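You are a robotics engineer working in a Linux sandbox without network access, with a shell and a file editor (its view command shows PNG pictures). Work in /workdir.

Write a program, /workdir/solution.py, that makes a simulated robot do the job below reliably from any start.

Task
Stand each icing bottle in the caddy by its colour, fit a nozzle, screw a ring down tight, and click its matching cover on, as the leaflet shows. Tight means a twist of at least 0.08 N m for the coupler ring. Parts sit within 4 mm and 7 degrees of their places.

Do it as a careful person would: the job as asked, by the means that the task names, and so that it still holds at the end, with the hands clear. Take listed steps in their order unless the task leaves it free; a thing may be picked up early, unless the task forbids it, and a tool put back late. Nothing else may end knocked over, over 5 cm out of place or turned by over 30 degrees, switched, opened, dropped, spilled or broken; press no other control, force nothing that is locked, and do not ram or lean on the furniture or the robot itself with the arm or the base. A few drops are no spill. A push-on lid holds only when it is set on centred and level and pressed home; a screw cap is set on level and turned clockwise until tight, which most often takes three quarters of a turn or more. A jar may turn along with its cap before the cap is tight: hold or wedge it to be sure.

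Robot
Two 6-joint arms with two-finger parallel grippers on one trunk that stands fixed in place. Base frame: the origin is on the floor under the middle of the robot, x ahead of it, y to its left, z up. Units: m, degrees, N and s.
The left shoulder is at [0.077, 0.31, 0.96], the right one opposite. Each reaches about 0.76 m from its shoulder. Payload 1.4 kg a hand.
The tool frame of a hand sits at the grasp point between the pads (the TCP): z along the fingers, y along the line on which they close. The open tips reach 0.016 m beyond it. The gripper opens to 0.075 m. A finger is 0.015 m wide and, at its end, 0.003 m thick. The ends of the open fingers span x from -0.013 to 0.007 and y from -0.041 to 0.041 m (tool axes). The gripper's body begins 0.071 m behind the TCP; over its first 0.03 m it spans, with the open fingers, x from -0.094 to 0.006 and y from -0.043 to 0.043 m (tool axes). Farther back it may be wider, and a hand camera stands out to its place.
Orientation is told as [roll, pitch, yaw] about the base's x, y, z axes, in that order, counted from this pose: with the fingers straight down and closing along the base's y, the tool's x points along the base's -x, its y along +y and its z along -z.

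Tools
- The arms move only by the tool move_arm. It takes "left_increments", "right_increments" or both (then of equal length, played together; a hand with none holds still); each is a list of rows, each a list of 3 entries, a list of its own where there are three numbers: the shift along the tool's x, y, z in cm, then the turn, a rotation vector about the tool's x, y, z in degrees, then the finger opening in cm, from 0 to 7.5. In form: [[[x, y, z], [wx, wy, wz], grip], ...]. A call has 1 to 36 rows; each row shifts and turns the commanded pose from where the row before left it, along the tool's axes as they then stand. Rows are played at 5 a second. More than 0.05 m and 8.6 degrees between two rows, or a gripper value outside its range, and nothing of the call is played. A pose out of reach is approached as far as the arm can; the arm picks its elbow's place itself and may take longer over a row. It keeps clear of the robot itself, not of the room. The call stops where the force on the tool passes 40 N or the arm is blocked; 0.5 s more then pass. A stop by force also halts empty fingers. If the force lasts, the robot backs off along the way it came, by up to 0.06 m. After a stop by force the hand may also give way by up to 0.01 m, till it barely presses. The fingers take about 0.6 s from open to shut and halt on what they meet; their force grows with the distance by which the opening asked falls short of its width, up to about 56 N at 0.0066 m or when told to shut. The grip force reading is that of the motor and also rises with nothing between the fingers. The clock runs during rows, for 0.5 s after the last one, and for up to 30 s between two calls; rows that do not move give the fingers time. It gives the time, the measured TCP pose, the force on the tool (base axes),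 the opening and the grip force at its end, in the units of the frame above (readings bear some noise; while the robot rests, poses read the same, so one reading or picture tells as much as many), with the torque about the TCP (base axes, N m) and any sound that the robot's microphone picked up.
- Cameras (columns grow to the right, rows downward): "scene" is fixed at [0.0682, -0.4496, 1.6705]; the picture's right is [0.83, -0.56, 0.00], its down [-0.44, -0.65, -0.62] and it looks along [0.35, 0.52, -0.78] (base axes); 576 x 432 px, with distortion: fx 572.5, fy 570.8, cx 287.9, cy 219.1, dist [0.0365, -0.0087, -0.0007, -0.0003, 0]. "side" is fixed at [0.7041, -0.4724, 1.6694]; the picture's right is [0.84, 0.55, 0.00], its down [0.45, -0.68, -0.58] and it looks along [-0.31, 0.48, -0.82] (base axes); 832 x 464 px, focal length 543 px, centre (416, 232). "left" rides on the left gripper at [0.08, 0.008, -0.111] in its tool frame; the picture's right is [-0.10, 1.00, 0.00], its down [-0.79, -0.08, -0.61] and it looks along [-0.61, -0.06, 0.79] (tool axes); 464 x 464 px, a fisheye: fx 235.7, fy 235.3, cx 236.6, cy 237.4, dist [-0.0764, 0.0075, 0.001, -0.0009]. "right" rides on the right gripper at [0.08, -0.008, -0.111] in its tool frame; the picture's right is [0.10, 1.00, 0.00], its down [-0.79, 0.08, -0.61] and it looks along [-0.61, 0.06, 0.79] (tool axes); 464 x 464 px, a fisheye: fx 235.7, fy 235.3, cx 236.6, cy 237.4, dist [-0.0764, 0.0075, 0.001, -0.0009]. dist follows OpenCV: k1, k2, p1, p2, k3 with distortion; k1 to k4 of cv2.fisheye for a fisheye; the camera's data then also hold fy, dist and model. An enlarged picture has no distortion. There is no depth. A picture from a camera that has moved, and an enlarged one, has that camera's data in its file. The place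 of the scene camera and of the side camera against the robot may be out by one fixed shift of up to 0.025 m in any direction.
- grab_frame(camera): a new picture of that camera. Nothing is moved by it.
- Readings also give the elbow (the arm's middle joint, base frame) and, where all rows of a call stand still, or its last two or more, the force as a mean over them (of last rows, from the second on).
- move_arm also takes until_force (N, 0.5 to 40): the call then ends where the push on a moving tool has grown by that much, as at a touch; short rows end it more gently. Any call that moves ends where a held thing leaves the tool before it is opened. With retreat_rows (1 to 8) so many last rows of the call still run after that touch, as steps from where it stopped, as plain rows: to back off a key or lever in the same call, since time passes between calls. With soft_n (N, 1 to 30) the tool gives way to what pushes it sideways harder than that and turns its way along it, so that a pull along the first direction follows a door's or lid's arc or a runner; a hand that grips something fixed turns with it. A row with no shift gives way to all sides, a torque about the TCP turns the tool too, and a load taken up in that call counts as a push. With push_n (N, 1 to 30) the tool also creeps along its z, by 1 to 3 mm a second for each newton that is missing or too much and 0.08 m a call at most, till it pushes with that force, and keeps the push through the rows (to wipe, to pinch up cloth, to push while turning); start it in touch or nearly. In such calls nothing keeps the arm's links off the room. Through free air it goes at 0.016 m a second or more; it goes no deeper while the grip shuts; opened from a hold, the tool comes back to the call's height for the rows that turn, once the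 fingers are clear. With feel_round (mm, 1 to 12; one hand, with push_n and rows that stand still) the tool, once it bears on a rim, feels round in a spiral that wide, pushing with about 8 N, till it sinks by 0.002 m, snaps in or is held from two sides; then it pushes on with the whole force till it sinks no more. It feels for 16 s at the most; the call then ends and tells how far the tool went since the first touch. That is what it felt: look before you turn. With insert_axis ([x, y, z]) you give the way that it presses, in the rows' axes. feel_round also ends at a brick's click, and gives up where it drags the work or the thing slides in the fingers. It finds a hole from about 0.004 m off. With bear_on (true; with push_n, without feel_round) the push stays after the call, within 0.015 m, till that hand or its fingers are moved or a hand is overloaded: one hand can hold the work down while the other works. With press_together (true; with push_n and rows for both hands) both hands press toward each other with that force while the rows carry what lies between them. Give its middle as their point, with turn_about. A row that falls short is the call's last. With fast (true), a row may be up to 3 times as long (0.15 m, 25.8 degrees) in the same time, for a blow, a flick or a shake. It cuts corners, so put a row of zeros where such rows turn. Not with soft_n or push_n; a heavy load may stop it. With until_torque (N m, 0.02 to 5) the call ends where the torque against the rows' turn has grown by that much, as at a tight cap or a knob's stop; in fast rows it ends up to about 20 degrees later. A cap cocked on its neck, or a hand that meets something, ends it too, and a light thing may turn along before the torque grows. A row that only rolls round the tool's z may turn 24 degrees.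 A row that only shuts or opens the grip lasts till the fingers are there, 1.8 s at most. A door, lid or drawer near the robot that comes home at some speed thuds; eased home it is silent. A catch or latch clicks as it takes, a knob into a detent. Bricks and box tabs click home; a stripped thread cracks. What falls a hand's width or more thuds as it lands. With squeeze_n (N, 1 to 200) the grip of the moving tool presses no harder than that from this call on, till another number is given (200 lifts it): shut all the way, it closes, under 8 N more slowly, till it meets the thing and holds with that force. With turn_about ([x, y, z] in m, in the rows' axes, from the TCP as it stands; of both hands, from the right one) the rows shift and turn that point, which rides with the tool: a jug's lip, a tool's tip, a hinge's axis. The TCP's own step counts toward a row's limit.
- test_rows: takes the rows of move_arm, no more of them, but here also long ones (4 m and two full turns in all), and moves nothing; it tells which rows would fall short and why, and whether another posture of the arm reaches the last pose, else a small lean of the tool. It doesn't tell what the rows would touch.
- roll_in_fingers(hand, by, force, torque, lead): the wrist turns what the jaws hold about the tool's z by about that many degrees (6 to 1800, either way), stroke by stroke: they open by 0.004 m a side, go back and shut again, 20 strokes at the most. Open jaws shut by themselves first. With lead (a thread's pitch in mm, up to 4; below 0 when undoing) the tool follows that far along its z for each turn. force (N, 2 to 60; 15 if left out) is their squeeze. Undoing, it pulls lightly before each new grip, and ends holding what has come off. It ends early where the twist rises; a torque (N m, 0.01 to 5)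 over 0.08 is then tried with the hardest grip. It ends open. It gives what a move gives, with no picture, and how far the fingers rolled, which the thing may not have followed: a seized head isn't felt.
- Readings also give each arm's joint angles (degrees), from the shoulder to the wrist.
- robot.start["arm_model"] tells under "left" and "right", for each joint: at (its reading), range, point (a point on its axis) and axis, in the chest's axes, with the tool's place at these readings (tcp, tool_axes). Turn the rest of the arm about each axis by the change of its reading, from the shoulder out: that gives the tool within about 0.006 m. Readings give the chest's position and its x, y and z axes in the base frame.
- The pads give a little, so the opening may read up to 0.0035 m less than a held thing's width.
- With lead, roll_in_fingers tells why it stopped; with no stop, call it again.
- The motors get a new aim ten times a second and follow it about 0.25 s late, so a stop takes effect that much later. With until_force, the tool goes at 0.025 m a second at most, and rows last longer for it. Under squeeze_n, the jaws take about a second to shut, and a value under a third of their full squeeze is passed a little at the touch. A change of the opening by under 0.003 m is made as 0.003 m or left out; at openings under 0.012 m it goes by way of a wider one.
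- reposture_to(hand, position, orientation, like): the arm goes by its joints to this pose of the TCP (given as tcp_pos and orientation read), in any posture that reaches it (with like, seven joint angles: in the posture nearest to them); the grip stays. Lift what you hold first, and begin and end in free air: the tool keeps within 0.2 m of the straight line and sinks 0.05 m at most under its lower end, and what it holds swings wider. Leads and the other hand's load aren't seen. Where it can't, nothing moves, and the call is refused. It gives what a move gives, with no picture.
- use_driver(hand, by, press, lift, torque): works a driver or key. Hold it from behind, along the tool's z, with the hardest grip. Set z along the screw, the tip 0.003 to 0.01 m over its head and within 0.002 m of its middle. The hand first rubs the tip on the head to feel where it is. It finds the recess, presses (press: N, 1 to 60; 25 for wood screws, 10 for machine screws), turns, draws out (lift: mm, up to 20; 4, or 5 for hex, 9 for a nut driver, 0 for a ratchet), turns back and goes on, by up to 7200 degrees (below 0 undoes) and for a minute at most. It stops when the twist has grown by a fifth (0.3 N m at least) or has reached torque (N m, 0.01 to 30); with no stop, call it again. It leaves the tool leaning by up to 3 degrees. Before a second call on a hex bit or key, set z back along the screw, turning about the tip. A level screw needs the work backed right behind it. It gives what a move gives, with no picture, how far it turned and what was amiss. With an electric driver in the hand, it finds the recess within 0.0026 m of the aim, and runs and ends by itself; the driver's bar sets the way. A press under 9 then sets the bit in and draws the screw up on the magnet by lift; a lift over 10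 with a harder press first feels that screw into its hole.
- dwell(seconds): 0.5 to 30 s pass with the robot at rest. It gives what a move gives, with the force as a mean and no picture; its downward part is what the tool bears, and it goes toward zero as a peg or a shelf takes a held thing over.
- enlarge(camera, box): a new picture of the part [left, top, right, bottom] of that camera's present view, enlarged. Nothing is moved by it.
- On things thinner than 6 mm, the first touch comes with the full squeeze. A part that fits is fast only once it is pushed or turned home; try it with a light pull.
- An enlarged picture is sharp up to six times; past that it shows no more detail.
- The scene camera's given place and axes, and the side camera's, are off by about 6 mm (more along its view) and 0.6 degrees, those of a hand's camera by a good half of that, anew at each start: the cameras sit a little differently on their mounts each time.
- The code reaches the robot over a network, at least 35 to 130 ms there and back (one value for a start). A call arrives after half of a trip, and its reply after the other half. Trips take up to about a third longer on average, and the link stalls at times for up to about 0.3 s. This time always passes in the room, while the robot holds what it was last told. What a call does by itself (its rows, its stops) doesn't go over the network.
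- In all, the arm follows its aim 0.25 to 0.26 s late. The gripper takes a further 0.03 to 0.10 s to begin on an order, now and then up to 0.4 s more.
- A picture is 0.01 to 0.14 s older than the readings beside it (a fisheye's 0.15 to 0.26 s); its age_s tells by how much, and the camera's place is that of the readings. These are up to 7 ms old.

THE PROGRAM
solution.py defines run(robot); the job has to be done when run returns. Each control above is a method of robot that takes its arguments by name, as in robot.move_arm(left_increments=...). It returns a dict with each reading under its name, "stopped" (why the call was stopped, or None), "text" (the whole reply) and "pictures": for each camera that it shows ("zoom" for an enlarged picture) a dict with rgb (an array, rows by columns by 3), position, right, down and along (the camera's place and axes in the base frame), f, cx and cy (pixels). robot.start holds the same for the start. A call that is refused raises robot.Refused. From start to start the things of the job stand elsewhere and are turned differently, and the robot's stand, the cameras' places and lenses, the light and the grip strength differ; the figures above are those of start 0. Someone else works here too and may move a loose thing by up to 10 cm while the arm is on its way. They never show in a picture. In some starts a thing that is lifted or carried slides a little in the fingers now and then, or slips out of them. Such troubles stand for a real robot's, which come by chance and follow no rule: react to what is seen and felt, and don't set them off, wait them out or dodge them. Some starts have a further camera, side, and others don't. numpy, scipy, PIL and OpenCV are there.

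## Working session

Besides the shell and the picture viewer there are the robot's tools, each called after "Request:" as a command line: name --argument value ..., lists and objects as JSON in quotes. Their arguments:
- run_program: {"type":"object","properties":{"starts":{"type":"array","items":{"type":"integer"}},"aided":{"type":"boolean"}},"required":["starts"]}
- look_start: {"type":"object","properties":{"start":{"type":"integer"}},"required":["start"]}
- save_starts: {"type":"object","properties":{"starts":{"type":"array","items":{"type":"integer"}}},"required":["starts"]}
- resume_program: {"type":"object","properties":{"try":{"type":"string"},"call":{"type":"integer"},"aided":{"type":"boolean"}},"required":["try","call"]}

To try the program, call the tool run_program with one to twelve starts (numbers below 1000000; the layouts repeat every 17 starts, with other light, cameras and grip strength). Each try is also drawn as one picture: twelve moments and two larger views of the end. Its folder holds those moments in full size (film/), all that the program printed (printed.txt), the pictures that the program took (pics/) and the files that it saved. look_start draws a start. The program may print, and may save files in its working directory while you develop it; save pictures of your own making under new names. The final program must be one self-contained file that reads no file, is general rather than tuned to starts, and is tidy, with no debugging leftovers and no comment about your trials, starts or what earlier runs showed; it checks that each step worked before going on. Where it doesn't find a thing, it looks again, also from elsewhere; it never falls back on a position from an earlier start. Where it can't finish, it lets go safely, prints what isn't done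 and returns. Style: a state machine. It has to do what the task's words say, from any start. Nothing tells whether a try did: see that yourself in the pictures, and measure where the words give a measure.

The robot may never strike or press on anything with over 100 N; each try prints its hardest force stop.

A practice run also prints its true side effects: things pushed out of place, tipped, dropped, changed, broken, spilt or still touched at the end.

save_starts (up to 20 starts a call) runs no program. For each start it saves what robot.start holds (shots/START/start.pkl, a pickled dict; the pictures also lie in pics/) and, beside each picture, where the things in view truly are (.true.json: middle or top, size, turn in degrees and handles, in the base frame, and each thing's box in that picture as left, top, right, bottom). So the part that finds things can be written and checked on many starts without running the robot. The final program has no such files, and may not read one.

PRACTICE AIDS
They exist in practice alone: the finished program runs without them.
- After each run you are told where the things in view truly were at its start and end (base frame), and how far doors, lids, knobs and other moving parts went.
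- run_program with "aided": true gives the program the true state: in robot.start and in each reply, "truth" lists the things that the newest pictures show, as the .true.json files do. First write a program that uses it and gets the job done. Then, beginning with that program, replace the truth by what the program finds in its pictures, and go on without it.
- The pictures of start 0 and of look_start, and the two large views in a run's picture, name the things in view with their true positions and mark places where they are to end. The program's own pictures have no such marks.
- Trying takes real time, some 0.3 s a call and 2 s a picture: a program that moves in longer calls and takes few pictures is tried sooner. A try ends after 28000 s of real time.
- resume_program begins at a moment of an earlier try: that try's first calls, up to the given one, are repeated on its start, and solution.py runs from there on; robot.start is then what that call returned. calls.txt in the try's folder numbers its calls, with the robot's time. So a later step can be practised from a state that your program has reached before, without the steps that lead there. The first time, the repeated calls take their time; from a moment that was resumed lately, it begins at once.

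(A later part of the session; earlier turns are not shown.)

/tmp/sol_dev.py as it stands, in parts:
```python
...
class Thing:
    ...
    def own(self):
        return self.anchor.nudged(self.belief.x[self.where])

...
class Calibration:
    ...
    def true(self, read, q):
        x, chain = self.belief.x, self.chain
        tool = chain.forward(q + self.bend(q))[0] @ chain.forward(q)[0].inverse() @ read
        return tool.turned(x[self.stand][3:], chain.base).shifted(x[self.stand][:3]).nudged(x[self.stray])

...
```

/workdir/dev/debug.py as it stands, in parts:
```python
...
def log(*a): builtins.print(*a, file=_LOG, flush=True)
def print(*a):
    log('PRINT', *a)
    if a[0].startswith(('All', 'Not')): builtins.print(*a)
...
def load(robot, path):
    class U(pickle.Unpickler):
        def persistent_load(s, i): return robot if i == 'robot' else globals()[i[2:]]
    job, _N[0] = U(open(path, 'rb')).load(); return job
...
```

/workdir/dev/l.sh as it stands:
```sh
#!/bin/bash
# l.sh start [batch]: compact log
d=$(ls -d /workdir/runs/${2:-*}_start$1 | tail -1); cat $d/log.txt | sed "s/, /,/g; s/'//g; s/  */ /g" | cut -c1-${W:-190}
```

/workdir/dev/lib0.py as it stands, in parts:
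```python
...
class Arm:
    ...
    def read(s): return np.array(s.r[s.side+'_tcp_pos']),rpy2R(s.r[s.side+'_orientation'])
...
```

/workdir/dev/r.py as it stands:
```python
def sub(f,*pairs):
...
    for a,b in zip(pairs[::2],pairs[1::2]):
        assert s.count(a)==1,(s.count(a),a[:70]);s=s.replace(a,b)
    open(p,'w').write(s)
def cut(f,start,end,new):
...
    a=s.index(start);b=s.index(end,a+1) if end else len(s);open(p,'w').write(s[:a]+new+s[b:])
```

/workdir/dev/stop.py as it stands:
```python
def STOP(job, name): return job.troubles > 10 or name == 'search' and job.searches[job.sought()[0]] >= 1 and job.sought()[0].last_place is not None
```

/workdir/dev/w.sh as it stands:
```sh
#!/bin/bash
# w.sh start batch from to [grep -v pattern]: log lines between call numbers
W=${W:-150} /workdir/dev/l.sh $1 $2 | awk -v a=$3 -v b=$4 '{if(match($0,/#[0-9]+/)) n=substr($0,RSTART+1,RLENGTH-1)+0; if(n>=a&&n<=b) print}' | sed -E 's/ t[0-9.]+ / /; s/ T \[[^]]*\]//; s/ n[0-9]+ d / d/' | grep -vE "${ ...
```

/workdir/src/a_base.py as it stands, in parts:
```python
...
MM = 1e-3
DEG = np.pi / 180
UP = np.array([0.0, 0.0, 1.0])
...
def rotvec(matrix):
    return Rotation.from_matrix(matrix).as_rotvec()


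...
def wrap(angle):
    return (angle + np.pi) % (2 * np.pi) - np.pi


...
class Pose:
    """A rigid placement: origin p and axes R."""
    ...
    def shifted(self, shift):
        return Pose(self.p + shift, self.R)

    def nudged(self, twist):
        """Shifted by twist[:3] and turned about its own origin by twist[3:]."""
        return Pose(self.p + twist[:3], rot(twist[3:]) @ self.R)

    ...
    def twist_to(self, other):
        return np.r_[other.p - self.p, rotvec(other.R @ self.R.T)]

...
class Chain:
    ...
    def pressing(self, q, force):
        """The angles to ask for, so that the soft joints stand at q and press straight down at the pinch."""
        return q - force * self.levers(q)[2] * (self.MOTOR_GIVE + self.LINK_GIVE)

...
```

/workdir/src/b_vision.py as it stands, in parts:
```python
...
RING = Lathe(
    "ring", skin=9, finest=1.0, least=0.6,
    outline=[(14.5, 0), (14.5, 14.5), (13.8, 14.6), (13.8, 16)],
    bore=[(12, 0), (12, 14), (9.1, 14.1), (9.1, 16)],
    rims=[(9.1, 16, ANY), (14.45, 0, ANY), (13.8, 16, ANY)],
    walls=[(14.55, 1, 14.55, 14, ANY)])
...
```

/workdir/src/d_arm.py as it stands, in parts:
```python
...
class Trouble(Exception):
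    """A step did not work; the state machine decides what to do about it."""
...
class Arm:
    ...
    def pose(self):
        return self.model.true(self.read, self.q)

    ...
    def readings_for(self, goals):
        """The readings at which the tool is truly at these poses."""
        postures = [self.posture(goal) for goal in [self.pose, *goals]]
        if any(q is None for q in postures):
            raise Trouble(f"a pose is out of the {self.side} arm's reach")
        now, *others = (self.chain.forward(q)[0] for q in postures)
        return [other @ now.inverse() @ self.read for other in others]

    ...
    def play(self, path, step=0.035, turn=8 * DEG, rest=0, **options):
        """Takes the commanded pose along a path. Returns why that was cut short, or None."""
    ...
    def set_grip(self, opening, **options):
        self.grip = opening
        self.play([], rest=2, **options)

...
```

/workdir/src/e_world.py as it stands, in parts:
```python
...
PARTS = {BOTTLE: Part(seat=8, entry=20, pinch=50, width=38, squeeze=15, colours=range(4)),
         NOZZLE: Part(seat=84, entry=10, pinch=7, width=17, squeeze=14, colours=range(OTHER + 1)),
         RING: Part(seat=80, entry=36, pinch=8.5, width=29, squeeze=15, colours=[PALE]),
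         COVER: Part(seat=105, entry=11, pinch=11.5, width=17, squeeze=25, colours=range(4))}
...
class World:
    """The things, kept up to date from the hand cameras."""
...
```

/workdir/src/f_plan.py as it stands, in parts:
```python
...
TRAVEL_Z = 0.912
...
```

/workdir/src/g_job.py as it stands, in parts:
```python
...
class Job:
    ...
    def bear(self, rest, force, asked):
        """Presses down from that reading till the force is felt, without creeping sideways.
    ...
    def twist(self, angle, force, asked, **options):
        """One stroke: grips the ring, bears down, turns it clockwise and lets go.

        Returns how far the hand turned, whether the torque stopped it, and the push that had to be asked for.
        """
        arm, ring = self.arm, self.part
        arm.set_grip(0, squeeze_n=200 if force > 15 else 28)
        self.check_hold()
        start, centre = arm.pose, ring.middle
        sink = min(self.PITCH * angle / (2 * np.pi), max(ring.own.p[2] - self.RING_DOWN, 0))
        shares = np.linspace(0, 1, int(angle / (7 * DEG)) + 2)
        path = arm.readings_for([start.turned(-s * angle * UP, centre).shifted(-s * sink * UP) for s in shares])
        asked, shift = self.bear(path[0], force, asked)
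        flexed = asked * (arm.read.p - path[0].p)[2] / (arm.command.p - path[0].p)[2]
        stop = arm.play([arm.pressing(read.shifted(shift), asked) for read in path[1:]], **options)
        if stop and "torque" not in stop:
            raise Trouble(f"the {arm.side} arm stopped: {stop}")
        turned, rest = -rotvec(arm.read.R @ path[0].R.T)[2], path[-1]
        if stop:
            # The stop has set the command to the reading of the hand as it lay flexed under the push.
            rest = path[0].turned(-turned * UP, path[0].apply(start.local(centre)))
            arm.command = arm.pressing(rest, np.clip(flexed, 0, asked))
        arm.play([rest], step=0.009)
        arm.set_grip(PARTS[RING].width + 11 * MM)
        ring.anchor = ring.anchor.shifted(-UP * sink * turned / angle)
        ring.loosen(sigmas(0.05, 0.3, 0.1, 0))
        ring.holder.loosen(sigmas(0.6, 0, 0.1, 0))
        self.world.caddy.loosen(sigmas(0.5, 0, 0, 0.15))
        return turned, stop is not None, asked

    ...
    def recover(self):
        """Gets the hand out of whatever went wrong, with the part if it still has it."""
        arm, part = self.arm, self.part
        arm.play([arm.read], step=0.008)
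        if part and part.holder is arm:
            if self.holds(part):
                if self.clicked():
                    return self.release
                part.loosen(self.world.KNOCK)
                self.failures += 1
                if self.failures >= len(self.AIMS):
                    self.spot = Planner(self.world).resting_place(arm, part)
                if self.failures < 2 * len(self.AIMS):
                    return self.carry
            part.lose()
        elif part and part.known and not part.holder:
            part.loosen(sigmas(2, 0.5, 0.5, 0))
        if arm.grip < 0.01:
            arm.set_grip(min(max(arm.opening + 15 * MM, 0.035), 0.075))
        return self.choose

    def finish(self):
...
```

```bash
cd /workdir; (W=170 dev/w.sh 108 024 1020 1058 'see'; echo; W=170 dev/w.sh 108 024 1506 1540 'see') | sed 's/stopped in row \([0-9]*\).*/STOP\1/' | cut -c1-130
```

```text
#1020 r n2 {squeeze_n: 200} [629.1,-72.2,833.4] F [-10.1,-2.4,-0.1] o 27.7 54.3 lag [0.0,-0.2,0.5]
#1021 r n12 [623.2,-72.5,816.2] F [0.2,-2.4,29.3] o 27.7 54.1 lag [32.0,22.2,40.0]
#1022 r n2 [623.3,-73.2,816.5] F [0.1,-0.8,26.3] o 27.7 54.1 lag [33.4,23.8,40.0]
LEAN screw 1024 F 27.0 range 0.61 out -0.2 lat 0.7 q 0.74
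#1025 r n11 {until_torque: 0.12} [634.3,-65.6,830.6] F [-9.1,-2.9,5.7] o 27.7 54.2 STOP3
#1026 r n3 [634.2,-65.5,834.4] F [-4.6,-1.5,-1.2] o 27.7 54.1 lag [5.3,6.5,0.5]
#1027 r n2 [633.9,-66.4,834.2] F [-0.7,0.0,-0.3] o 39.5 0.0 lag [5.0,5.6,0.3]
#1028 r n1 [634.7,-66.9,835.7] F [-9.9,-2.5,1.0] o 39.5 0.1 lag [5.7,5.4,2.4]
#1032 r n1 [633.3,-68.1,835.5] F [-10.8,-3.3,0.4] o 39.5 0.0 lag [2.4,2.8,2.9]
#1033 r n1 [632.4,-69.3,834.3] F [-14.2,-4.0,-0.4] o 39.5 0.0 lag [1.5,1.8,1.8]
#1034 r n1 [631.1,-70.1,833.3] F [6.4,1.0,1.6] o 39.5 0.1 lag [0.2,1.0,0.9]
#1035 r n2 {squeeze_n: 200} [631.2,-70.4,832.9] F [-9.0,-2.5,0.5] o 27.4 54.6 lag [0.2,0.1,0.0]
#1036 r n12 [626.0,-71.0,815.2] F [-1.5,-2.4,27.7] o 27.4 54.0 lag [33.3,22.2,40.6]
#1037 r n2 [625.8,-71.2,815.3] F [-1.9,-1.1,28.1] o 27.4 54.4 lag [34.6,24.0,40.2]
#1038 r n2 [625.6,-72.0,815.4] F [-0.1,-1.2,27.1] o 27.4 53.9 lag [36.1,25.1,39.9]
#1039 r n11 {until_torque: 0.12} [637.7,-65.0,829.6] F [-8.0,-3.2,5.1] o 27.4 54.3 STOP2
#1040 r n3 [637.0,-65.7,834.1] F [8.1,2.3,-3.8] o 27.4 54.2 lag [5.8,4.5,0.6]
#1041 r n2 [637.1,-66.8,832.9] F [0.4,-0.4,0.0] o 40.3 0.1 lag [5.9,3.4,-0.6]
#1042 r n1 [636.7,-66.2,836.8] F [-2.3,-0.1,-0.3] o 40.3 0.0 lag [6.0,4.7,3.8]
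#1043 r n1 [633.6,-67.1,835.7] F [2.1,1.0,1.0] o 40.3 0.0 lag [2.9,3.9,2.9]
#1044 r n1 [632.7,-69.0,833.5] F [-8.3,-2.7,0.7] o 40.3 0.0 lag [1.8,2.1,1.2]
#1045 r n1 [630.5,-70.0,830.9] F [-11.9,-4.1,0.1] o 40.3 0.0 lag [-0.3,1.1,-1.5]
#1046 r n2 {squeeze_n: 200} [632.2,-70.3,832.3] F [-8.5,-2.6,-0.6] o 27.4 54.2 lag [1.5,0.3,0.7]
#1047 r n12 [628.2,-71.3,815.0] F [-4.6,-5.2,26.0] o 27.4 54.2 lag [34.3,21.7,40.8]
#1048 r n2 [628.2,-71.7,815.4] F [0.3,-2.3,26.0] o 27.4 53.9 lag [36.5,23.0,40.8]
#1049 r n2 [628.3,-72.1,817.1] F [1.9,-1.2,25.2] o 27.4 53.6 lag [38.8,23.9,42.1]
#1050 r n7 {until_torque: 0.26} [628.6,-72.3,817.4] F [-1.1,-0.4,24.3] o 27.4 54.3 lag [52.3,21.3,46.8]
#1051 r n10 [635.6,-71.7,833.6] F [2.9,1.6,0.2] o 27.4 53.9 lag [2.9,-0.4,1.2]
#1052 r n2 [635.6,-71.4,833.3] F [0.1,1.1,0.1] o 40.3 0.1 lag [2.9,-0.1,0.9]
#1053 r n1 [632.1,-71.2,831.4] F [5.1,1.9,-0.6] o 40.3 0.0 lag [1.2,-0.1,-0.9]
#1054 r n4 [617.6,-77.0,847.8] F [7.0,3.5,-0.5] o 44.5 0.0 lag [1.1,-0.1,-2.2]
== choose real2254 (ring,green) ring 
== fetch real2255 (ring,blue) ring (right,tilt,37.0,yaw,0.7,2.13) 
#1058 l n6 [248.2,457.7,959.3] F [-1.1,-1.8,-0.1] o 16.7 0.0 lag [-1.8,-2.4,-0.7]

#1506 l n12 [621.5,73.6,815.2] F [-4.0,0.2,28.2] o 27.4 54.1 lag [38.3,-6.1,39.4]
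#1507 l n2 [621.3,73.4,815.5] F [-1.1,-0.5,27.5] o 27.4 54.5 lag [40.7,-5.7,39.1]
#1508 l n2 [620.6,72.3,815.6] F [-4.9,3.4,26.4] o 27.4 53.7 lag [42.5,-6.3,38.9]
LEAN screw 1510 F 25.8 range 0.61 out 0.0 lat 0.3 q 0.86
#1511 l n11 {until_torque: 0.12} [634.2,70.4,830.5] F [-8.1,4.5,5.6] o 27.4 54.3 STOP3
#1512 l n3 [633.0,70.8,834.3] F [10.2,-5.9,-2.4] o 27.4 54.1 lag [7.1,0.6,-0.1]
#1513 l n2 [632.8,70.3,833.0] F [-2.8,1.0,-0.7] o 40.3 0.2 lag [6.9,0.1,-1.4]
#1514 l n1 [632.7,69.3,837.2] F [6.5,-3.4,-0.3] o 40.3 0.1 lag [7.5,-0.5,3.6]
#1518 l n1 [634.2,69.4,835.9] F [-13.3,7.3,-0.3] o 40.3 0.1 lag [4.7,0.2,3.2]
#1519 l n1 [631.8,69.2,833.9] F [-2.6,2.4,-0.2] o 40.3 0.0 lag [2.5,0.1,1.6]
#1520 l n1 [630.6,68.9,832.5] F [0.5,-0.6,1.4] o 40.3 0.0 lag [1.3,-0.2,0.4]
#1521 l n2 {squeeze_n: 200} [630.6,68.9,832.3] F [-8.2,4.3,-0.4] o 28.1 53.5 lag [0.7,-0.1,-0.0]
#1522 l n12 [625.8,71.5,814.5] F [-10.4,3.9,30.2] o 28.1 54.1 lag [37.7,-7.1,40.7]
#1523 l n2 [625.7,71.6,815.0] F [-2.5,-0.5,28.6] o 28.1 54.1 lag [40.0,-7.4,40.8]
#1524 l n2 [625.5,71.6,814.9] F [-2.4,-0.7,26.4] o 28.1 54.3 lag [41.8,-7.4,40.3]
#1525 l n11 {until_torque: 0.12} [639.2,69.1,829.8] F [-7.6,4.0,5.9] o 28.1 54.2 STOP3
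#1526 l n3 [638.4,69.7,832.9] F [-2.1,1.2,-1.6] o 28.1 54.3 lag [7.3,0.6,-0.5]
#1527 l n2 [638.3,69.4,832.6] F [0.1,0.0,0.1] o 40.3 0.0 lag [7.2,0.3,-0.8]
#1528 l n1 [636.2,69.2,836.4] F [-8.6,4.9,0.9] o 40.3 0.1 lag [6.6,0.1,3.6]
#1529 l n1 [633.2,70.2,834.8] F [-4.0,2.5,0.7] o 40.3 0.1 lag [3.9,1.0,2.4]
#1530 l n1 [630.7,70.1,832.5] F [-8.7,5.4,-0.4] o 40.3 0.1 lag [1.5,0.9,0.3]
#1531 l n1 [630.1,69.0,832.7] F [-8.2,4.7,-0.4] o 40.3 0.0 lag [0.9,-0.1,0.5]
#1532 l n2 {squeeze_n: 200} [630.2,68.8,832.7] F [-8.2,4.9,-0.6] o 26.2 53.7 lag [0.5,-0.2,0.4]
#1533 l n12 [631.5,71.3,816.9] F [-3.4,-0.9,25.3] o 25.8 54.2 lag [43.6,-7.3,42.3]
#1534 l n2 [628.4,70.5,816.9] F [-1.3,-0.1,24.3] o 25.8 53.7 lag [46.3,-8.3,41.4]
#1535 l n2 [626.2,69.7,818.0] F [-0.1,-0.6,24.4] o 25.8 54.1 lag [47.7,-9.6,41.9]
#1536 l n7 {until_torque: 0.26} [637.6,71.4,830.0] F [-5.2,3.7,4.6] o 25.5 54.3 STOP5
#1537 l n3 [637.2,71.2,834.0] F [7.5,-5.0,-2.1] o 25.5 54.1 lag [6.5,2.3,-0.8]
#1538 l n2 [637.4,71.4,832.4] F [0.8,0.1,-0.6] o 39.5 0.2 lag [6.7,2.5,-2.4]
#1539 l n3 [635.3,71.0,833.8] F [3.6,-1.9,-1.0] o 39.5 0.0 lag [5.7,1.9,0.8]
#1540 l n4 [618.4,76.5,850.0] F [4.3,-2.0,-0.7] o 43.3 0.1 lag [3.3,1.3,-0.2]
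```

```bash
cd /workdir; cat dev/sc.py; ls runs/024_start109 runs/024_start109/pics | head -30; f=$(ls runs/024_start109/pics/*.true.json 2>/dev/null | tail -1); echo $f; python3 -c "
import json,sys,glob
f=sorted(glob.glob('shots/0/pics/*scene*.true.json')+glob.glob('shots/0/*scene*.true.json'))
print(f)
d=json.load(open(f[0]))
for t in (d if isinstance(d,list) else d.get('things',d)):
    if 'ring' in t['name'] or 'bottle' in t['name']: print(t)
" | cut -c1-420 | head -8
```

```text
#!/usr/bin/env python3
# per screwing: the tightening strokes (push, torque z, stop) and totals
import sys,re,glob
for d in sorted(glob.glob(f'/workdir/runs/{sys.argv[1]}_start*')):
    L=open(d+'/log.txt').read().split('\n');print('##',d.split('/')[-1]);cur=None;prev=None
    for l in L:
        if l.startswith('== '):
            if cur: print(cur+f' strokes {ns} ring {last}')
            cur=None
            if l.startswith('== screw'): cur=re.search(r"'ring', '(\w+)'",l)[1][:2];ns=0;last=''
        elif cur and l.startswith('#'):
            F=eval(re.search(r' F (\[.*?\])',l)[1]);T=eval(re.search(r' T (\[.*?\])',l)[1])
            if 'squeeze_n' in l: ns+=1
            if 'until_torque' in l:
                r=re.search(r'stopped in row (\d+)',l);cur+=f" |{l.split()[2]}{l.split()[3]} F{prev[2]:.0f} "+(f'stop@{r[1]}' if r else f'T{T[2]:.2f}')
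            prev=F
        elif cur and ' ring q' in l and 'own [' in l:
            o=eval(re.search(r'own (\[.*?\])',l)[1])
            if o[2]<100 and 'MISS' not in l: last=o[2]
runs/024_start109:
calls.txt
ck
dbg
film
film.png
log.txt
pics
printed.txt
rec.pkl
solution.py

runs/024_start109/pics:
000_left.json
000_left.png
000_right.json
000_right.png
000_scene.json
000_scene.png
000_side.json
000_side.png
005_left.json
005_left.png
009_left.json
009_left.png
014_right.json
014_right.png
019_left.json
019_left.png
023_left.json

['shots/0/pics/000_scene.true.json']
{'name': 'bottle caddy', 'centre': [0.505, 0.102, 0.754], 'size': [0.266, 0.08, 0.028], 'yaw': 66.0, 'tilt': 0, 'foot_top_z': [0.74, 0.768], 'box': [286, 184, 349, 299]}
{'name': 'pink icing bottle', 'centre': [0.522, 0.415, 0.787], 'size': [0.038, 0.038, 0.094], 'yaw': 156.0, 'tilt': 0, 'foot_top_z': [0.74, 0.834], 'box': [235, 117, 253, 154]}
{'name': 'yellow icing bottle', 'centre': [0.505, 0.334, 0.787], 'size': [0.038, 0.038, 0.094], 'yaw': 104.0, 'tilt': 0, 'foot_top_z': [0.74, 0.834], 'box': [247, 142, 265, 179]}
{'name': 'green icing bottle', 'centre': [0.417, 0.399, 0.787], 'size': [0.038, 0.038, 0.094], 'yaw': -15.0, 'tilt': 0, 'foot_top_z': [0.74, 0.834], 'box': [197, 140, 217, 177]}
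{'name': 'blue icing bottle', 'centre': [0.554, 0.484, 0.787], 'size': [0.038, 0.038, 0.094], 'yaw': -73.0, 'tilt': 0, 'foot_top_z': [0.74, 0.834], 'box': [232, 96, 250, 129]}
{'name': 'coupler ring', 'centre': [0.418, -0.188, 0.752], 'size': [0.029, 0.029, 0.016], 'yaw': -91.0, 'tilt': 0, 'foot_top_z': [0.744, 0.76], 'box': [363, 363, 380, 383]}
{'name': 'coupler ring', 'centre': [0.469, -0.188, 0.752], 'size': [0.029, 0.029, 0.016], 'yaw': -91.0, 'tilt': 0, 'foot_top_z': [0.744, 0.76], 'box': [385, 348, 403, 367]}
```

```bash
cd /workdir; W=170 dev/w.sh 108 024 484 545 'caddy|leaflet|bottle q' | cut -c1-140
```

```text
#484 r n1 [629.5,-143.6,843.9] F [-1.8,-0.2,1.4] o 16.3 14.3 lag [-0.4,1.1,1.0]
== release real726 (nozzle,blue) nozzle 
#485 r n2 [629.2,-143.5,843.3] F [-7.7,-2.6,-0.4] o 32.3 0.0 lag [-0.7,1.2,0.4]
#486 r n5 [611.0,-149.9,875.1] F [5.3,2.1,-0.9] o 32.3 0.1 lag [1.9,0.8,-2.7]
== inspect real729 (nozzle,blue) nozzle 
 seer#488 nozzle q0.80/0.80 sh1.00 d[-0.2,-0.3,-0.1] 3.6 own [0.2,0.2,84.2] lean 2.9 ERR[6,1,0] 
 seel#489 nozzle q0.66/0.71 sh0.73 d[-8.2,8.0,2.9] 1.7 own [0.0,1.4,83.2] lean 2.3 ERR[8,2,-1] 
 seel#489 nozzle q0.62/0.65 sh0.88 d[-11.3,7.3,4.9] 0.5 own [-0.4,0.3,83.2] lean 0.1 ERR[8,2,-1] 
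 seel#489 ring q0.92 sh0.47 d[2.5,-3.3,-1.7] 0.3 own [519.7,-297.3,743.7] lean 0.3 ERR[7,2,0] 
 seel#489 ring q0.92 sh1.00 d[2.3,-2.9,-1.6] 0.1 own [570.8,-299.3,743.3] lean 0.2 ERR[7,2,-1] 
 seel#489 green cover q0.78 sh0.30 d[3.5,-4.9,-2.6] 0.2 own [568.5,-349.3,743.3] lean 0.2 ERR[7,2,-1] 
== choose real732 (nozzle,blue) nozzle 
== fetch real733 (nozzle,pink) nozzle (left,tilt,42.0,yaw,-56.5,2.07) 
#490 r n21 [252.7,-461.1,962.9] F [4.8,-1.8,2.0] o 32.3 0.0 lag [2.6,-0.1,2.5]
#491 l n17 [406.9,-218.2,914.0] F [-6.0,9.3,-1.6] o 31.9 0.0 lag [2.2,2.1,2.1]
 seel#493 nozzle q0.60/0.60 sh1.00 d[1.0,-1.0,-1.4] 0.7 own [419.8,-243.2,744.8] lean 0.6 ERR[7,1,1] 
 seel#493 ring q0.93 sh1.00 d[0.3,-0.3,0.2] 0.4 own [468.7,-295.2,743.9] lean 0.3 ERR[7,1,0] 
 seel#493 ring q0.95 sh1.00 d[0.2,-0.7,-0.3] 0.6 own [417.7,-293.1,744.2] lean 0.2 ERR[7,1,0] 
 seel#493 ring q0.95 sh1.00 d[1.2,-1.2,-1.1] 0.3 own [519.8,-297.2,743.7] lean 0.3 ERR[7,2,0] 
 seel#493 ring q0.97 sh1.00 d[1.7,-1.5,-1.4] 0.1 own [570.9,-299.3,743.3] lean 0.2 ERR[7,2,-1] 
 seel#493 pink cover q0.89 sh1.00 d[-2.7,3.8,3.0] 0.3 own [517.9,-347.4,743.5] lean 0.1 ERR[7,1,-1] 
 seel#493 yellow cover q0.86/0.80 sh1.00 d[-1.1,3.4,2.9] 0.6 own [415.6,-343.2,744.1] lean 0.2 ERR[7,1,0] 
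 seel#493 blue cover q0.82/0.80 sh1.00 d[-1.8,3.4,2.6] 0.4 own [466.7,-345.3,743.8] lean 0.3 
#494 r n2 [249.0,-461.3,941.0] F [3.8,-2.6,1.2] o 20.1 0.1 lag [-1.0,-1.2,1.1]
#495 l n8 [406.1,-219.5,788.2] F [-0.5,-0.1,2.0] o 31.9 0.1 lag [1.8,0.4,2.3]
 seel#497 nozzle q0.83/0.83 sh1.00 d[0.3,1.9,0.7] 0.7 own [419.8,-243.2,744.8] lean 0.5 ERR[7,1,1] 
 seel#497 ring q0.98 sh0.58 d[0.2,-0.4,-0.3] 0.2 own [468.8,-295.1,743.9] lean 0.3 ERR[7,1,0] 
 seel#497 ring q0.99 sh0.81 d[-0.2,0.1,0.0] 0.2 own [417.7,-293.1,744.2] lean 0.2 ERR[7,1,0] 
 seel#497 ring q1.00 sh0.34 d[0.2,-0.1,-0.1] 0.6 own [519.8,-297.1,743.7] lean 0.3 ERR[7,2,0] 
 seel#497 pink cover q0.76 sh0.26 d[-0.2,0.2,0.0] 0.2 own [517.9,-347.3,743.5] lean 0.1 ERR[7,1,-1] 
 seel#497 yellow cover q0.94 sh0.54 d[0.4,-1.3,-0.2] 0.3 own [415.6,-343.1,744.1] lean 0.2 ERR[7,1,0] 
 seel#497 blue cover q0.64/0.68 sh0.76 d[2.0,-3.9,-1.0] 0.6 own [466.7,-345.2,743.8] lean 0.3 
 seer#498 nozzle q0.77/0.77 sh1.00 d[0.2,0.0,-1.2] 1.0 own [419.8,-243.1,744.8] lean 0.6 ERR[7,1,1] 
 seer#498 ring q0.98 sh0.70 d[1.9,1.2,-1.7] 0.3 own [468.7,-295.1,743.9] lean 0.3 ERR[7,1,0] 
 seer#498 ring q0.98 sh1.00 d[1.8,1.2,-1.9] 0.5 own [417.7,-293.0,744.2] lean 0.2 ERR[7,1,0] 
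#499 l n2 [408.0,-223.9,781.5] F [-8.6,10.1,2.1] o 31.9 0.1 lag [1.4,-0.4,-0.0]
#500 l n2 [409.8,-229.0,777.6] F [-5.7,8.0,1.8] o 31.9 0.1 lag [0.4,-1.3,1.6]
#501 l n2 [412.5,-233.0,770.8] F [-5.2,7.7,2.3] o 31.9 0.2 lag [0.3,-1.1,0.3]
#502 l n2 [415.4,-236.7,765.6] F [-5.3,9.3,1.7] o 31.9 0.1 lag [0.4,-0.7,0.8]
#503 l n2 [417.0,-240.3,759.0] F [0.0,-0.3,1.9] o 31.9 0.0 lag [-0.8,-0.1,-0.3]
 seel#505 nozzle q0.80/0.80 sh1.00 d[-1.4,0.3,0.6] 0.6 own [419.8,-243.1,744.8] lean 0.6 ERR[7,1,1] 
 seel#505 ring q0.98 sh0.35 d[-0.2,0.5,0.1] 0.1 own [468.7,-295.1,743.9] lean 0.3 ERR[7,1,0] 
 seel#505 ring q0.98 sh0.40 d[-0.1,-0.3,-0.1] 0.3 own [417.7,-293.0,744.2] lean 0.2 ERR[7,1,0] 
 seel#505 yellow cover q1.00 sh0.24 d[0.6,-2.1,-0.3] 0.2 own [415.6,-343.0,744.1] lean 0.2 ERR[7,1,0] 
 seel#505 blue cover q0.76 sh0.31 d[3.4,-6.5,-1.2] 0.1 own [466.7,-345.1,743.8] lean 0.3 
 seer#506 nozzle q0.72/0.73 sh0.52 d[2.0,1.4,-2.1] 0.4 own [419.8,-243.1,744.8] lean 0.6 ERR[7,1,1] 
 seer#506 ring q1.00 sh0.69 d[2.1,1.3,-2.0] 0.2 own [468.7,-295.0,743.9] lean 0.3 ERR[7,1,0] 
 seer#506 ring q0.98 sh1.00 d[1.7,1.1,-1.8] 0.4 own [417.7,-293.0,744.2] lean 0.2 ERR[7,1,0] 
 seer#506 ring q0.91 sh0.20 d[1.8,0.9,-1.5] 0.4 own [519.7,-297.1,743.7] lean 0.3 ERR[7,2,0] 
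#507 l n1 [417.4,-240.4,756.7] F [-5.3,8.3,1.8] o 31.9 0.0 lag [-1.3,1.3,-0.8]
#508 l n1 [420.1,-244.1,755.9] F [-8.0,12.9,2.9] o 31.9 0.1 lag [0.5,-1.1,0.3]
#509 l n2 {squeeze_n: 14} [420.2,-243.5,755.2] F [0.3,0.0,1.3] o 18.2 13.8 lag [0.3,0.1,-0.6]
PRINT fetch: the nozzle is not between the fingers
== recover real760 (nozzle,pink) nozzle 
#510 l n1 [420.2,-243.5,755.1] F [0.6,-0.3,1.8] o 18.2 13.4 lag [0.0,0.0,-0.1]
#511 l n2 [420.2,-243.4,754.9] F [-1.0,1.3,1.8] o 35.3 0.1 lag [0.0,0.1,-0.3]
== choose real762 (nozzle,pink) nozzle 
== fetch real763 (nozzle,pink) nozzle (left,tilt,42.0,yaw,-56.5,2.07) 
#512 r n1 [250.1,-459.9,959.2] F [-3.7,2.3,-3.5] o 14.1 0.1 lag [-0.0,0.1,-0.8]
#513 l n8 [406.5,-221.4,908.0] F [5.3,-8.6,0.8] o 32.3 0.1 lag [2.4,-1.4,-4.1]
 seel#515 nozzle q0.62/0.63 sh1.00 d[0.7,-1.1,1.1] 0.5 own [420.7,-244.6,744.9] lean 0.6 ERR[7,0,1] 
 seel#515 ring q0.94 sh1.00 d[1.0,-1.0,0.1] 0.2 own [468.7,-295.1,743.9] lean 0.3 ERR[7,1,0] 
 seel#515 ring q0.92 sh1.00 d[0.1,-0.4,-0.3] 0.2 own [417.7,-293.0,744.2] lean 0.2 ERR[7,1,0] 
 seel#515 ring q0.98 sh1.00 d[1.0,-0.9,-0.8] 0.1 own [519.7,-297.1,743.7] lean 0.3 ERR[7,2,0] 
 seel#515 ring q0.93 sh1.00 d[1.1,-0.9,-0.9] 0.1 own [570.8,-299.2,743.3] lean 0.2 ERR[7,2,-1] 
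 seel#515 pink cover q0.84/0.84 sh1.00 d[-2.6,3.6,2.9] 0.2 own [517.8,-347.2,743.5] lean 0.1 ERR[7,1,-1] 
 seel#515 yellow cover q0.87/0.82 sh1.00 d[-1.5,4.5,3.6] 0.4 own [415.6,-343.0,744.1] lean 0.2 ERR[7,1,0] 
 seel#515 blue cover q0.80/0.85 sh1.00 d[-1.7,3.2,2.4] 0.5 own [466.7,-345.1,743.8] lean 0.3 
#516 r n2 [249.9,-460.2,940.1] F [4.0,-1.8,1.7] o 14.1 0.0 lag [-0.1,-0.2,0.1]
#517 l n8 [403.0,-218.8,787.8] F [-2.0,2.8,1.8] o 32.3 0.0 lag [-1.3,2.1,1.6]
 seel#519 nozzle q0.85/0.85 sh1.00 d[-1.6,0.4,0.1] 0.7 own [420.0,-243.9,744.7] lean 0.5 ERR[7,1,1] 
 seel#519 ring q0.99 sh0.57 d[0.4,-0.6,-0.5] 0.1 own [468.7,-295.1,743.9] lean 0.3 ERR[7,1,0] 
 seel#519 ring q0.99 sh0.79 d[0.1,-0.4,-0.3] 0.1 own [417.7,-293.0,744.2] lean 0.2 ERR[7,1,0] 
 seel#519 ring q1.00 sh0.40 d[0.2,-0.2,-0.1] 0.4 own [519.7,-297.1,743.7] lean 0.3 ERR[7,2,0] 
 seel#519 pink cover q0.80 sh0.26 d[0.5,-0.8,-0.3] 0.3 own [517.8,-347.3,743.5] lean 0.1 ERR[7,1,-1] 
 seel#519 yellow cover q0.90 sh0.50 d[0.5,-1.4,-0.4] 0.2 own [415.6,-343.1,744.1] lean 0.2 ERR[7,1,0] 
 seel#519 blue cover q0.67/0.67 sh0.75 d[1.6,-3.1,-0.8] 0.5 own [466.7,-345.2,743.8] lean 0.4 
 seer#520 nozzle q0.75/0.75 sh1.00 d[0.7,-1.3,-0.2] 1.1 own [420.0,-243.9,744.9] lean 0.6 ERR[7,1,1] 
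 seer#520 ring q0.98 sh0.71 d[1.5,0.9,-1.3] 0.1 own [468.7,-295.1,743.9] lean 0.3 ERR[7,1,0] 
 seer#520 ring q0.97 sh1.00 d[1.5,0.9,-1.6] 0.3 own [417.7,-293.0,744.1] lean 0.2 ERR[7,1,0] 
#521 l n2 [406.1,-224.5,783.1] F [-6.8,10.2,2.1] o 32.3 0.0 lag [-0.1,-0.7,0.4]
#522 l n2 [409.1,-228.3,778.1] F [-6.3,10.2,1.6] o 32.3 0.1 lag [-0.1,-0.2,1.3]
#523 l n2 [412.0,-233.1,771.6] F [-5.4,9.6,2.8] o 32.3 0.0 lag [-0.1,-0.7,0.6]
#524 l n2 [414.9,-237.3,765.2] F [-5.3,8.1,1.1] o 32.3 0.1 lag [-0.2,-0.5,-0.0]
#525 l n2 [418.3,-240.9,760.3] F [-5.8,8.9,1.9] o 32.3 0.1 lag [0.3,0.2,0.8]
 seel#527 nozzle q0.80/0.79 sh1.00 d[0.5,1.0,0.1] 0.6 own [420.0,-243.9,744.9] lean 0.5 ERR[7,1,1] 
 seel#527 ring q0.96 sh0.33 d[0.2,0.1,0.1] 0.2 own [468.8,-295.0,743.9] lean 0.3 ERR[7,1,0] 
 seel#527 ring q0.91 sh0.45 d[-0.1,-0.2,-0.0] 0.2 own [417.7,-293.0,744.1] lean 0.2 ERR[7,1,0] 
 seel#527 yellow cover q1.00 sh0.27 d[0.1,-0.3,-0.0] 0.1 own [415.7,-343.0,744.1] lean 0.2 ERR[7,1,0] 
 seel#527 blue cover q0.68 sh0.33 d[3.4,-6.5,-1.3] 0.2 own [466.7,-345.1,743.8] lean 0.4 
 seer#528 nozzle q0.61/0.66 sh0.51 d[4.1,3.0,-4.3] 0.5 own [420.1,-243.9,744.8] lean 0.6 ERR[7,1,1] 
 seer#528 ring q0.99 sh0.71 d[1.4,0.9,-1.2] 0.2 own [468.7,-295.0,743.9] lean 0.3 ERR[7,1,0] 
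 seer#528 ring q0.97 sh1.00 d[1.4,1.0,-1.4] 0.3 own [417.7,-293.0,744.1] lean 0.2 ERR[7,1,0] 
 seer#528 ring q0.91 sh0.20 d[2.7,1.2,-2.1] 0.3 own [519.7,-297.1,743.7] lean 0.3 ERR[7,2,0] 
#529 l n1 [418.6,-243.0,757.8] F [-6.2,8.5,1.8] o 32.3 0.0 lag [-0.4,-0.4,0.2]
#530 l n1 [420.4,-243.7,754.8] F [-8.1,12.6,1.9] o 32.3 0.0 lag [0.4,0.1,-0.7]
#531 l n2 {squeeze_n: 14} [420.3,-242.9,753.9] F [1.4,-1.5,0.6] o 16.7 10.7 lag [0.1,0.8,-1.3]
#532 l n4 [419.6,-241.5,771.3] F [-1.8,1.7,-2.5] o 16.7 9.6 lag [-0.7,1.3,-4.6]
 seel#534 nozzle* q0.68/0.68/0.59 sh0.64 d[-0.3,1.1,0.3] 1.1 own [4.3,0.1,19.4] lean 0.8 ERR[6,5,2] 
 seel#534 ring q1.00 sh0.55 d[1.0,-0.4,1.1] 0.4 own [417.7,-293.0,744.1] lean 0.3 ERR[7,1,0] 
 seel#534 ring q0.99 sh0.22 d[0.6,-0.4,0.0] 0.5 own [519.8,-297.1,743.7] lean 0.3 ERR[7,2,0] 
 seer#535 nozzle* q0.74/0.61/0.79 sh0.46 d[-9.1,-11.2,11.0] 0.7 own [3.3,0.1,20.7] lean 0.9 ERR[6,3,1] 
 seer#535 ring q0.98 sh0.54 d[-0.6,1.1,-0.7] 0.3 own [468.8,-295.1,743.9] lean 0.3 ERR[7,1,0] 
 seer#535 ring q0.98 sh1.00 d[1.7,1.2,-2.1] 0.3 own [417.7,-293.1,744.1] lean 0.3 ERR[7,1,0] 
== carry real793 (nozzle,pink) nozzle 
#536 r n1 [249.7,-460.3,957.9] F [-3.8,1.1,-2.6] o 14.1 0.0 lag [-0.5,-0.3,-2.2]
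#537 l n19 [609.3,51.5,910.8] F [2.2,-0.7,-2.0] o 16.7 9.7 lag [0.5,-0.7,-1.5]
 seel#539 nozzle* q0.51/0.54/0.57 sh0.61 d[-1.9,1.0,0.4] 0.2 own [2.4,0.0,21.9] lean 0.6 ERR[5,2,0] 
#540 r n7 [247.8,-309.9,941.0] F [3.3,-0.1,1.7] o 14.1 0.2 lag [-2.4,-0.2,1.1]
== lower real806 (nozzle,pink) nozzle (left,tilt,40.5,yaw,-24.3,2.0) 
#541 l n5 [610.1,51.4,868.6] F [-5.3,2.2,0.2] o 16.7 9.6 lag [1.4,-0.6,3.1]
 seel#543 nozzle* q0.49/0.51/0.53 sh0.59 d[-2.8,1.6,0.7] 0.3 own [2.4,0.0,21.9] lean 0.4 ERR[6,5,-1] 
 seel#543 nozzle q0.46/0.63 sh0.79 d[-2.1,3.0,1.3] 0.8 own [-0.2,0.5,83.7] lean 4.2 ERR[6,4,0] 
 seel#543 nozzle q0.63/0.66 sh0.99 d[0.7,-1.8,-0.1] 0.5 own [-0.1,0.5,83.6] lean 1.6 ERR[7,3,-1] 
 seer#544 nozzle* q0.48/0.54/0.50 sh0.40 d[-23.9,-19.1,9.0] 0.2 own [2.3,0.0,22.1] lean 0.7 ERR[6,3,0] 
 seer#544 nozzle q0.52/0.60 sh0.91 d[5.1,3.0,-2.3] 1.1 own [-0.1,0.5,83.5] lean 1.3 ERR[7,3,-1] 
#545 l n1 [606.9,51.4,861.4] F [6.9,-3.5,-0.6] o 16.7 9.8 lag [-0.9,-1.2,-1.1]
```

```bash
cd /workdir; cp -r src /tmp/src_ctx6_start; python3 - <<'E'
import sys;sys.path.insert(0,'dev')
from r import *
print(open('dev/r.py').read())
cut('src/g_job.py','        start, centre = arm.pose, ring.middle\n','        arm.set_grip(PARTS[RING].width + 11 * MM)\n','''        start, centre = arm.pose, ring.middle
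        sink = min(self.PITCH / (2 * np.pi), max(ring.own.p[2] - self.RING_DOWN, 0) / angle) * UP

        def readings_at(turns):
            return arm.readings_for([start.turned(-turn * UP, centre).shifted(-turn * sink) for turn in turns])

        path = readings_at(np.linspace(0, angle, int(angle / (7 * DEG)) + 2))
        asked, shift = self.bear(path[0], force, asked)
        flexed = path[0].twist_to(arm.read)
        stop = arm.play([arm.pressing(read.shifted(shift), asked) for read in path[1:]], **options)
        if stop and "torque" not in stop:
            raise Trouble(f"the {arm.side} arm stopped: {stop}")
        turned = -rotvec(arm.pose.R @ start.R.T)[2]
        rest = readings_at([turned])[0] if stop else path[-1]
        if stop:
            # The stop makes the flexed hand's reading the command, so the arm springs outwards with the bottle.
            arm.command = rest.nudged(flexed)
            arm.play([rest], step=0.009, rest=1)
            arm.command = arm.read
        arm.play([rest], step=0.009)
''')
sub('src/g_job.py','ring.anchor.shifted(-UP * sink * turned / angle)','ring.anchor.shifted(-turned * sink)',
'''        if arm.grip < 0.01:
            arm.set_grip(min(max(arm.opening + 15 * MM, 0.035), 0.075))
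        return self.choose
''','''        if arm.grip < 0.01 and arm.opening > 3 * MM:
            arm.set_grip(min(arm.opening + 15 * MM, 0.075))
        if arm.pose.p[2] < TRAVEL_Z - 0.02:
            arm.play([arm.read @ Pose([0, 0, -0.03])], step=0.012, rest=1)
        return self.choose
''')
E
grep -n "def twist" -A42 src/g_job.py | tail -16
cat > dev/x3.py <<'E'
_see_all = World.see_all
_REL = {}
def _seen_all(self, arm, picture):
    T = _TRUTH[0] or []; out = []
    for b in T:
        if b['name'].endswith('bottle'):
            for r in T:
                if r['name'].endswith('ring') and np.hypot(*(np.array(r['centre'][:2]) - b['centre'][:2])) < .008 and r['centre'][2] < .842:
                    rel = int(wrap((r['yaw'] - b['yaw']) * DEG) / DEG); c = b['name'][:2]
                    if _REL.get(c) is None or abs(wrap((rel - _REL[c]) * DEG)) > 1.5 * DEG: out.append(f"{c} {rel} z{r['centre'][2]}"); _REL[c] = rel
    if out: log('REL', picture.n, *out)
    return _see_all(self, arm, picture)
World.see_all = _seen_all
E
python3 dev/build.py dev/debug.py dev/stop.py dev/x3.py && python3 -c "import solution"
```

```text
def sub(f,*pairs):
    p='/workdir/src/'+f if not f.startswith(('dev','/','src')) else f;s=open(p).read()
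    for a,b in zip(pairs[::2],pairs[1::2]):
        assert s.count(a)==1,(s.count(a),a[:70]);s=s.replace(a,b)
    open(p,'w').write(s)
def cut(f,start,end,new):
    p='/workdir/src/'+f if not f.startswith(('dev','/','src')) else f;s=open(p).read();assert s.count(start)==1,(s.count(start),start)
    a=s.index(start);b=s.index(end,a+1) if end else len(s);open(p,'w').write(s[:a]+new+s[b:])

423-        arm.play([rest], step=0.009)
424-        arm.set_grip(PARTS[RING].width + 11 * MM)
425-        ring.anchor = ring.anchor.shifted(-turned * sink)
426-        ring.loosen(sigmas(0.05, 0.3, 0.1, 0))
427-        ring.holder.loosen(sigmas(0.6, 0, 0.1, 0))
428-        self.world.caddy.loosen(sigmas(0.5, 0, 0, 0.15))
429-        return turned, stop is not None, asked
430-
431-    def screw(self):
432-        """Runs the ring down its thread, then turns it till it resists, bearing down so that the bottle stays."""
433-        ring = self.part
434-        self.grasp, first, last = Planner(self.world).stroke(self.site_of(ring))
435-        if self.grasp is None or first - last < 14 * DEG:
436-            raise Trouble("no hand can turn the ring")
437-        self.reach_for()
438-        arm, yaw, asked, stops, strokes = self.arm, self.grasp.yaw, {}, 0, 0
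2124 lines
```

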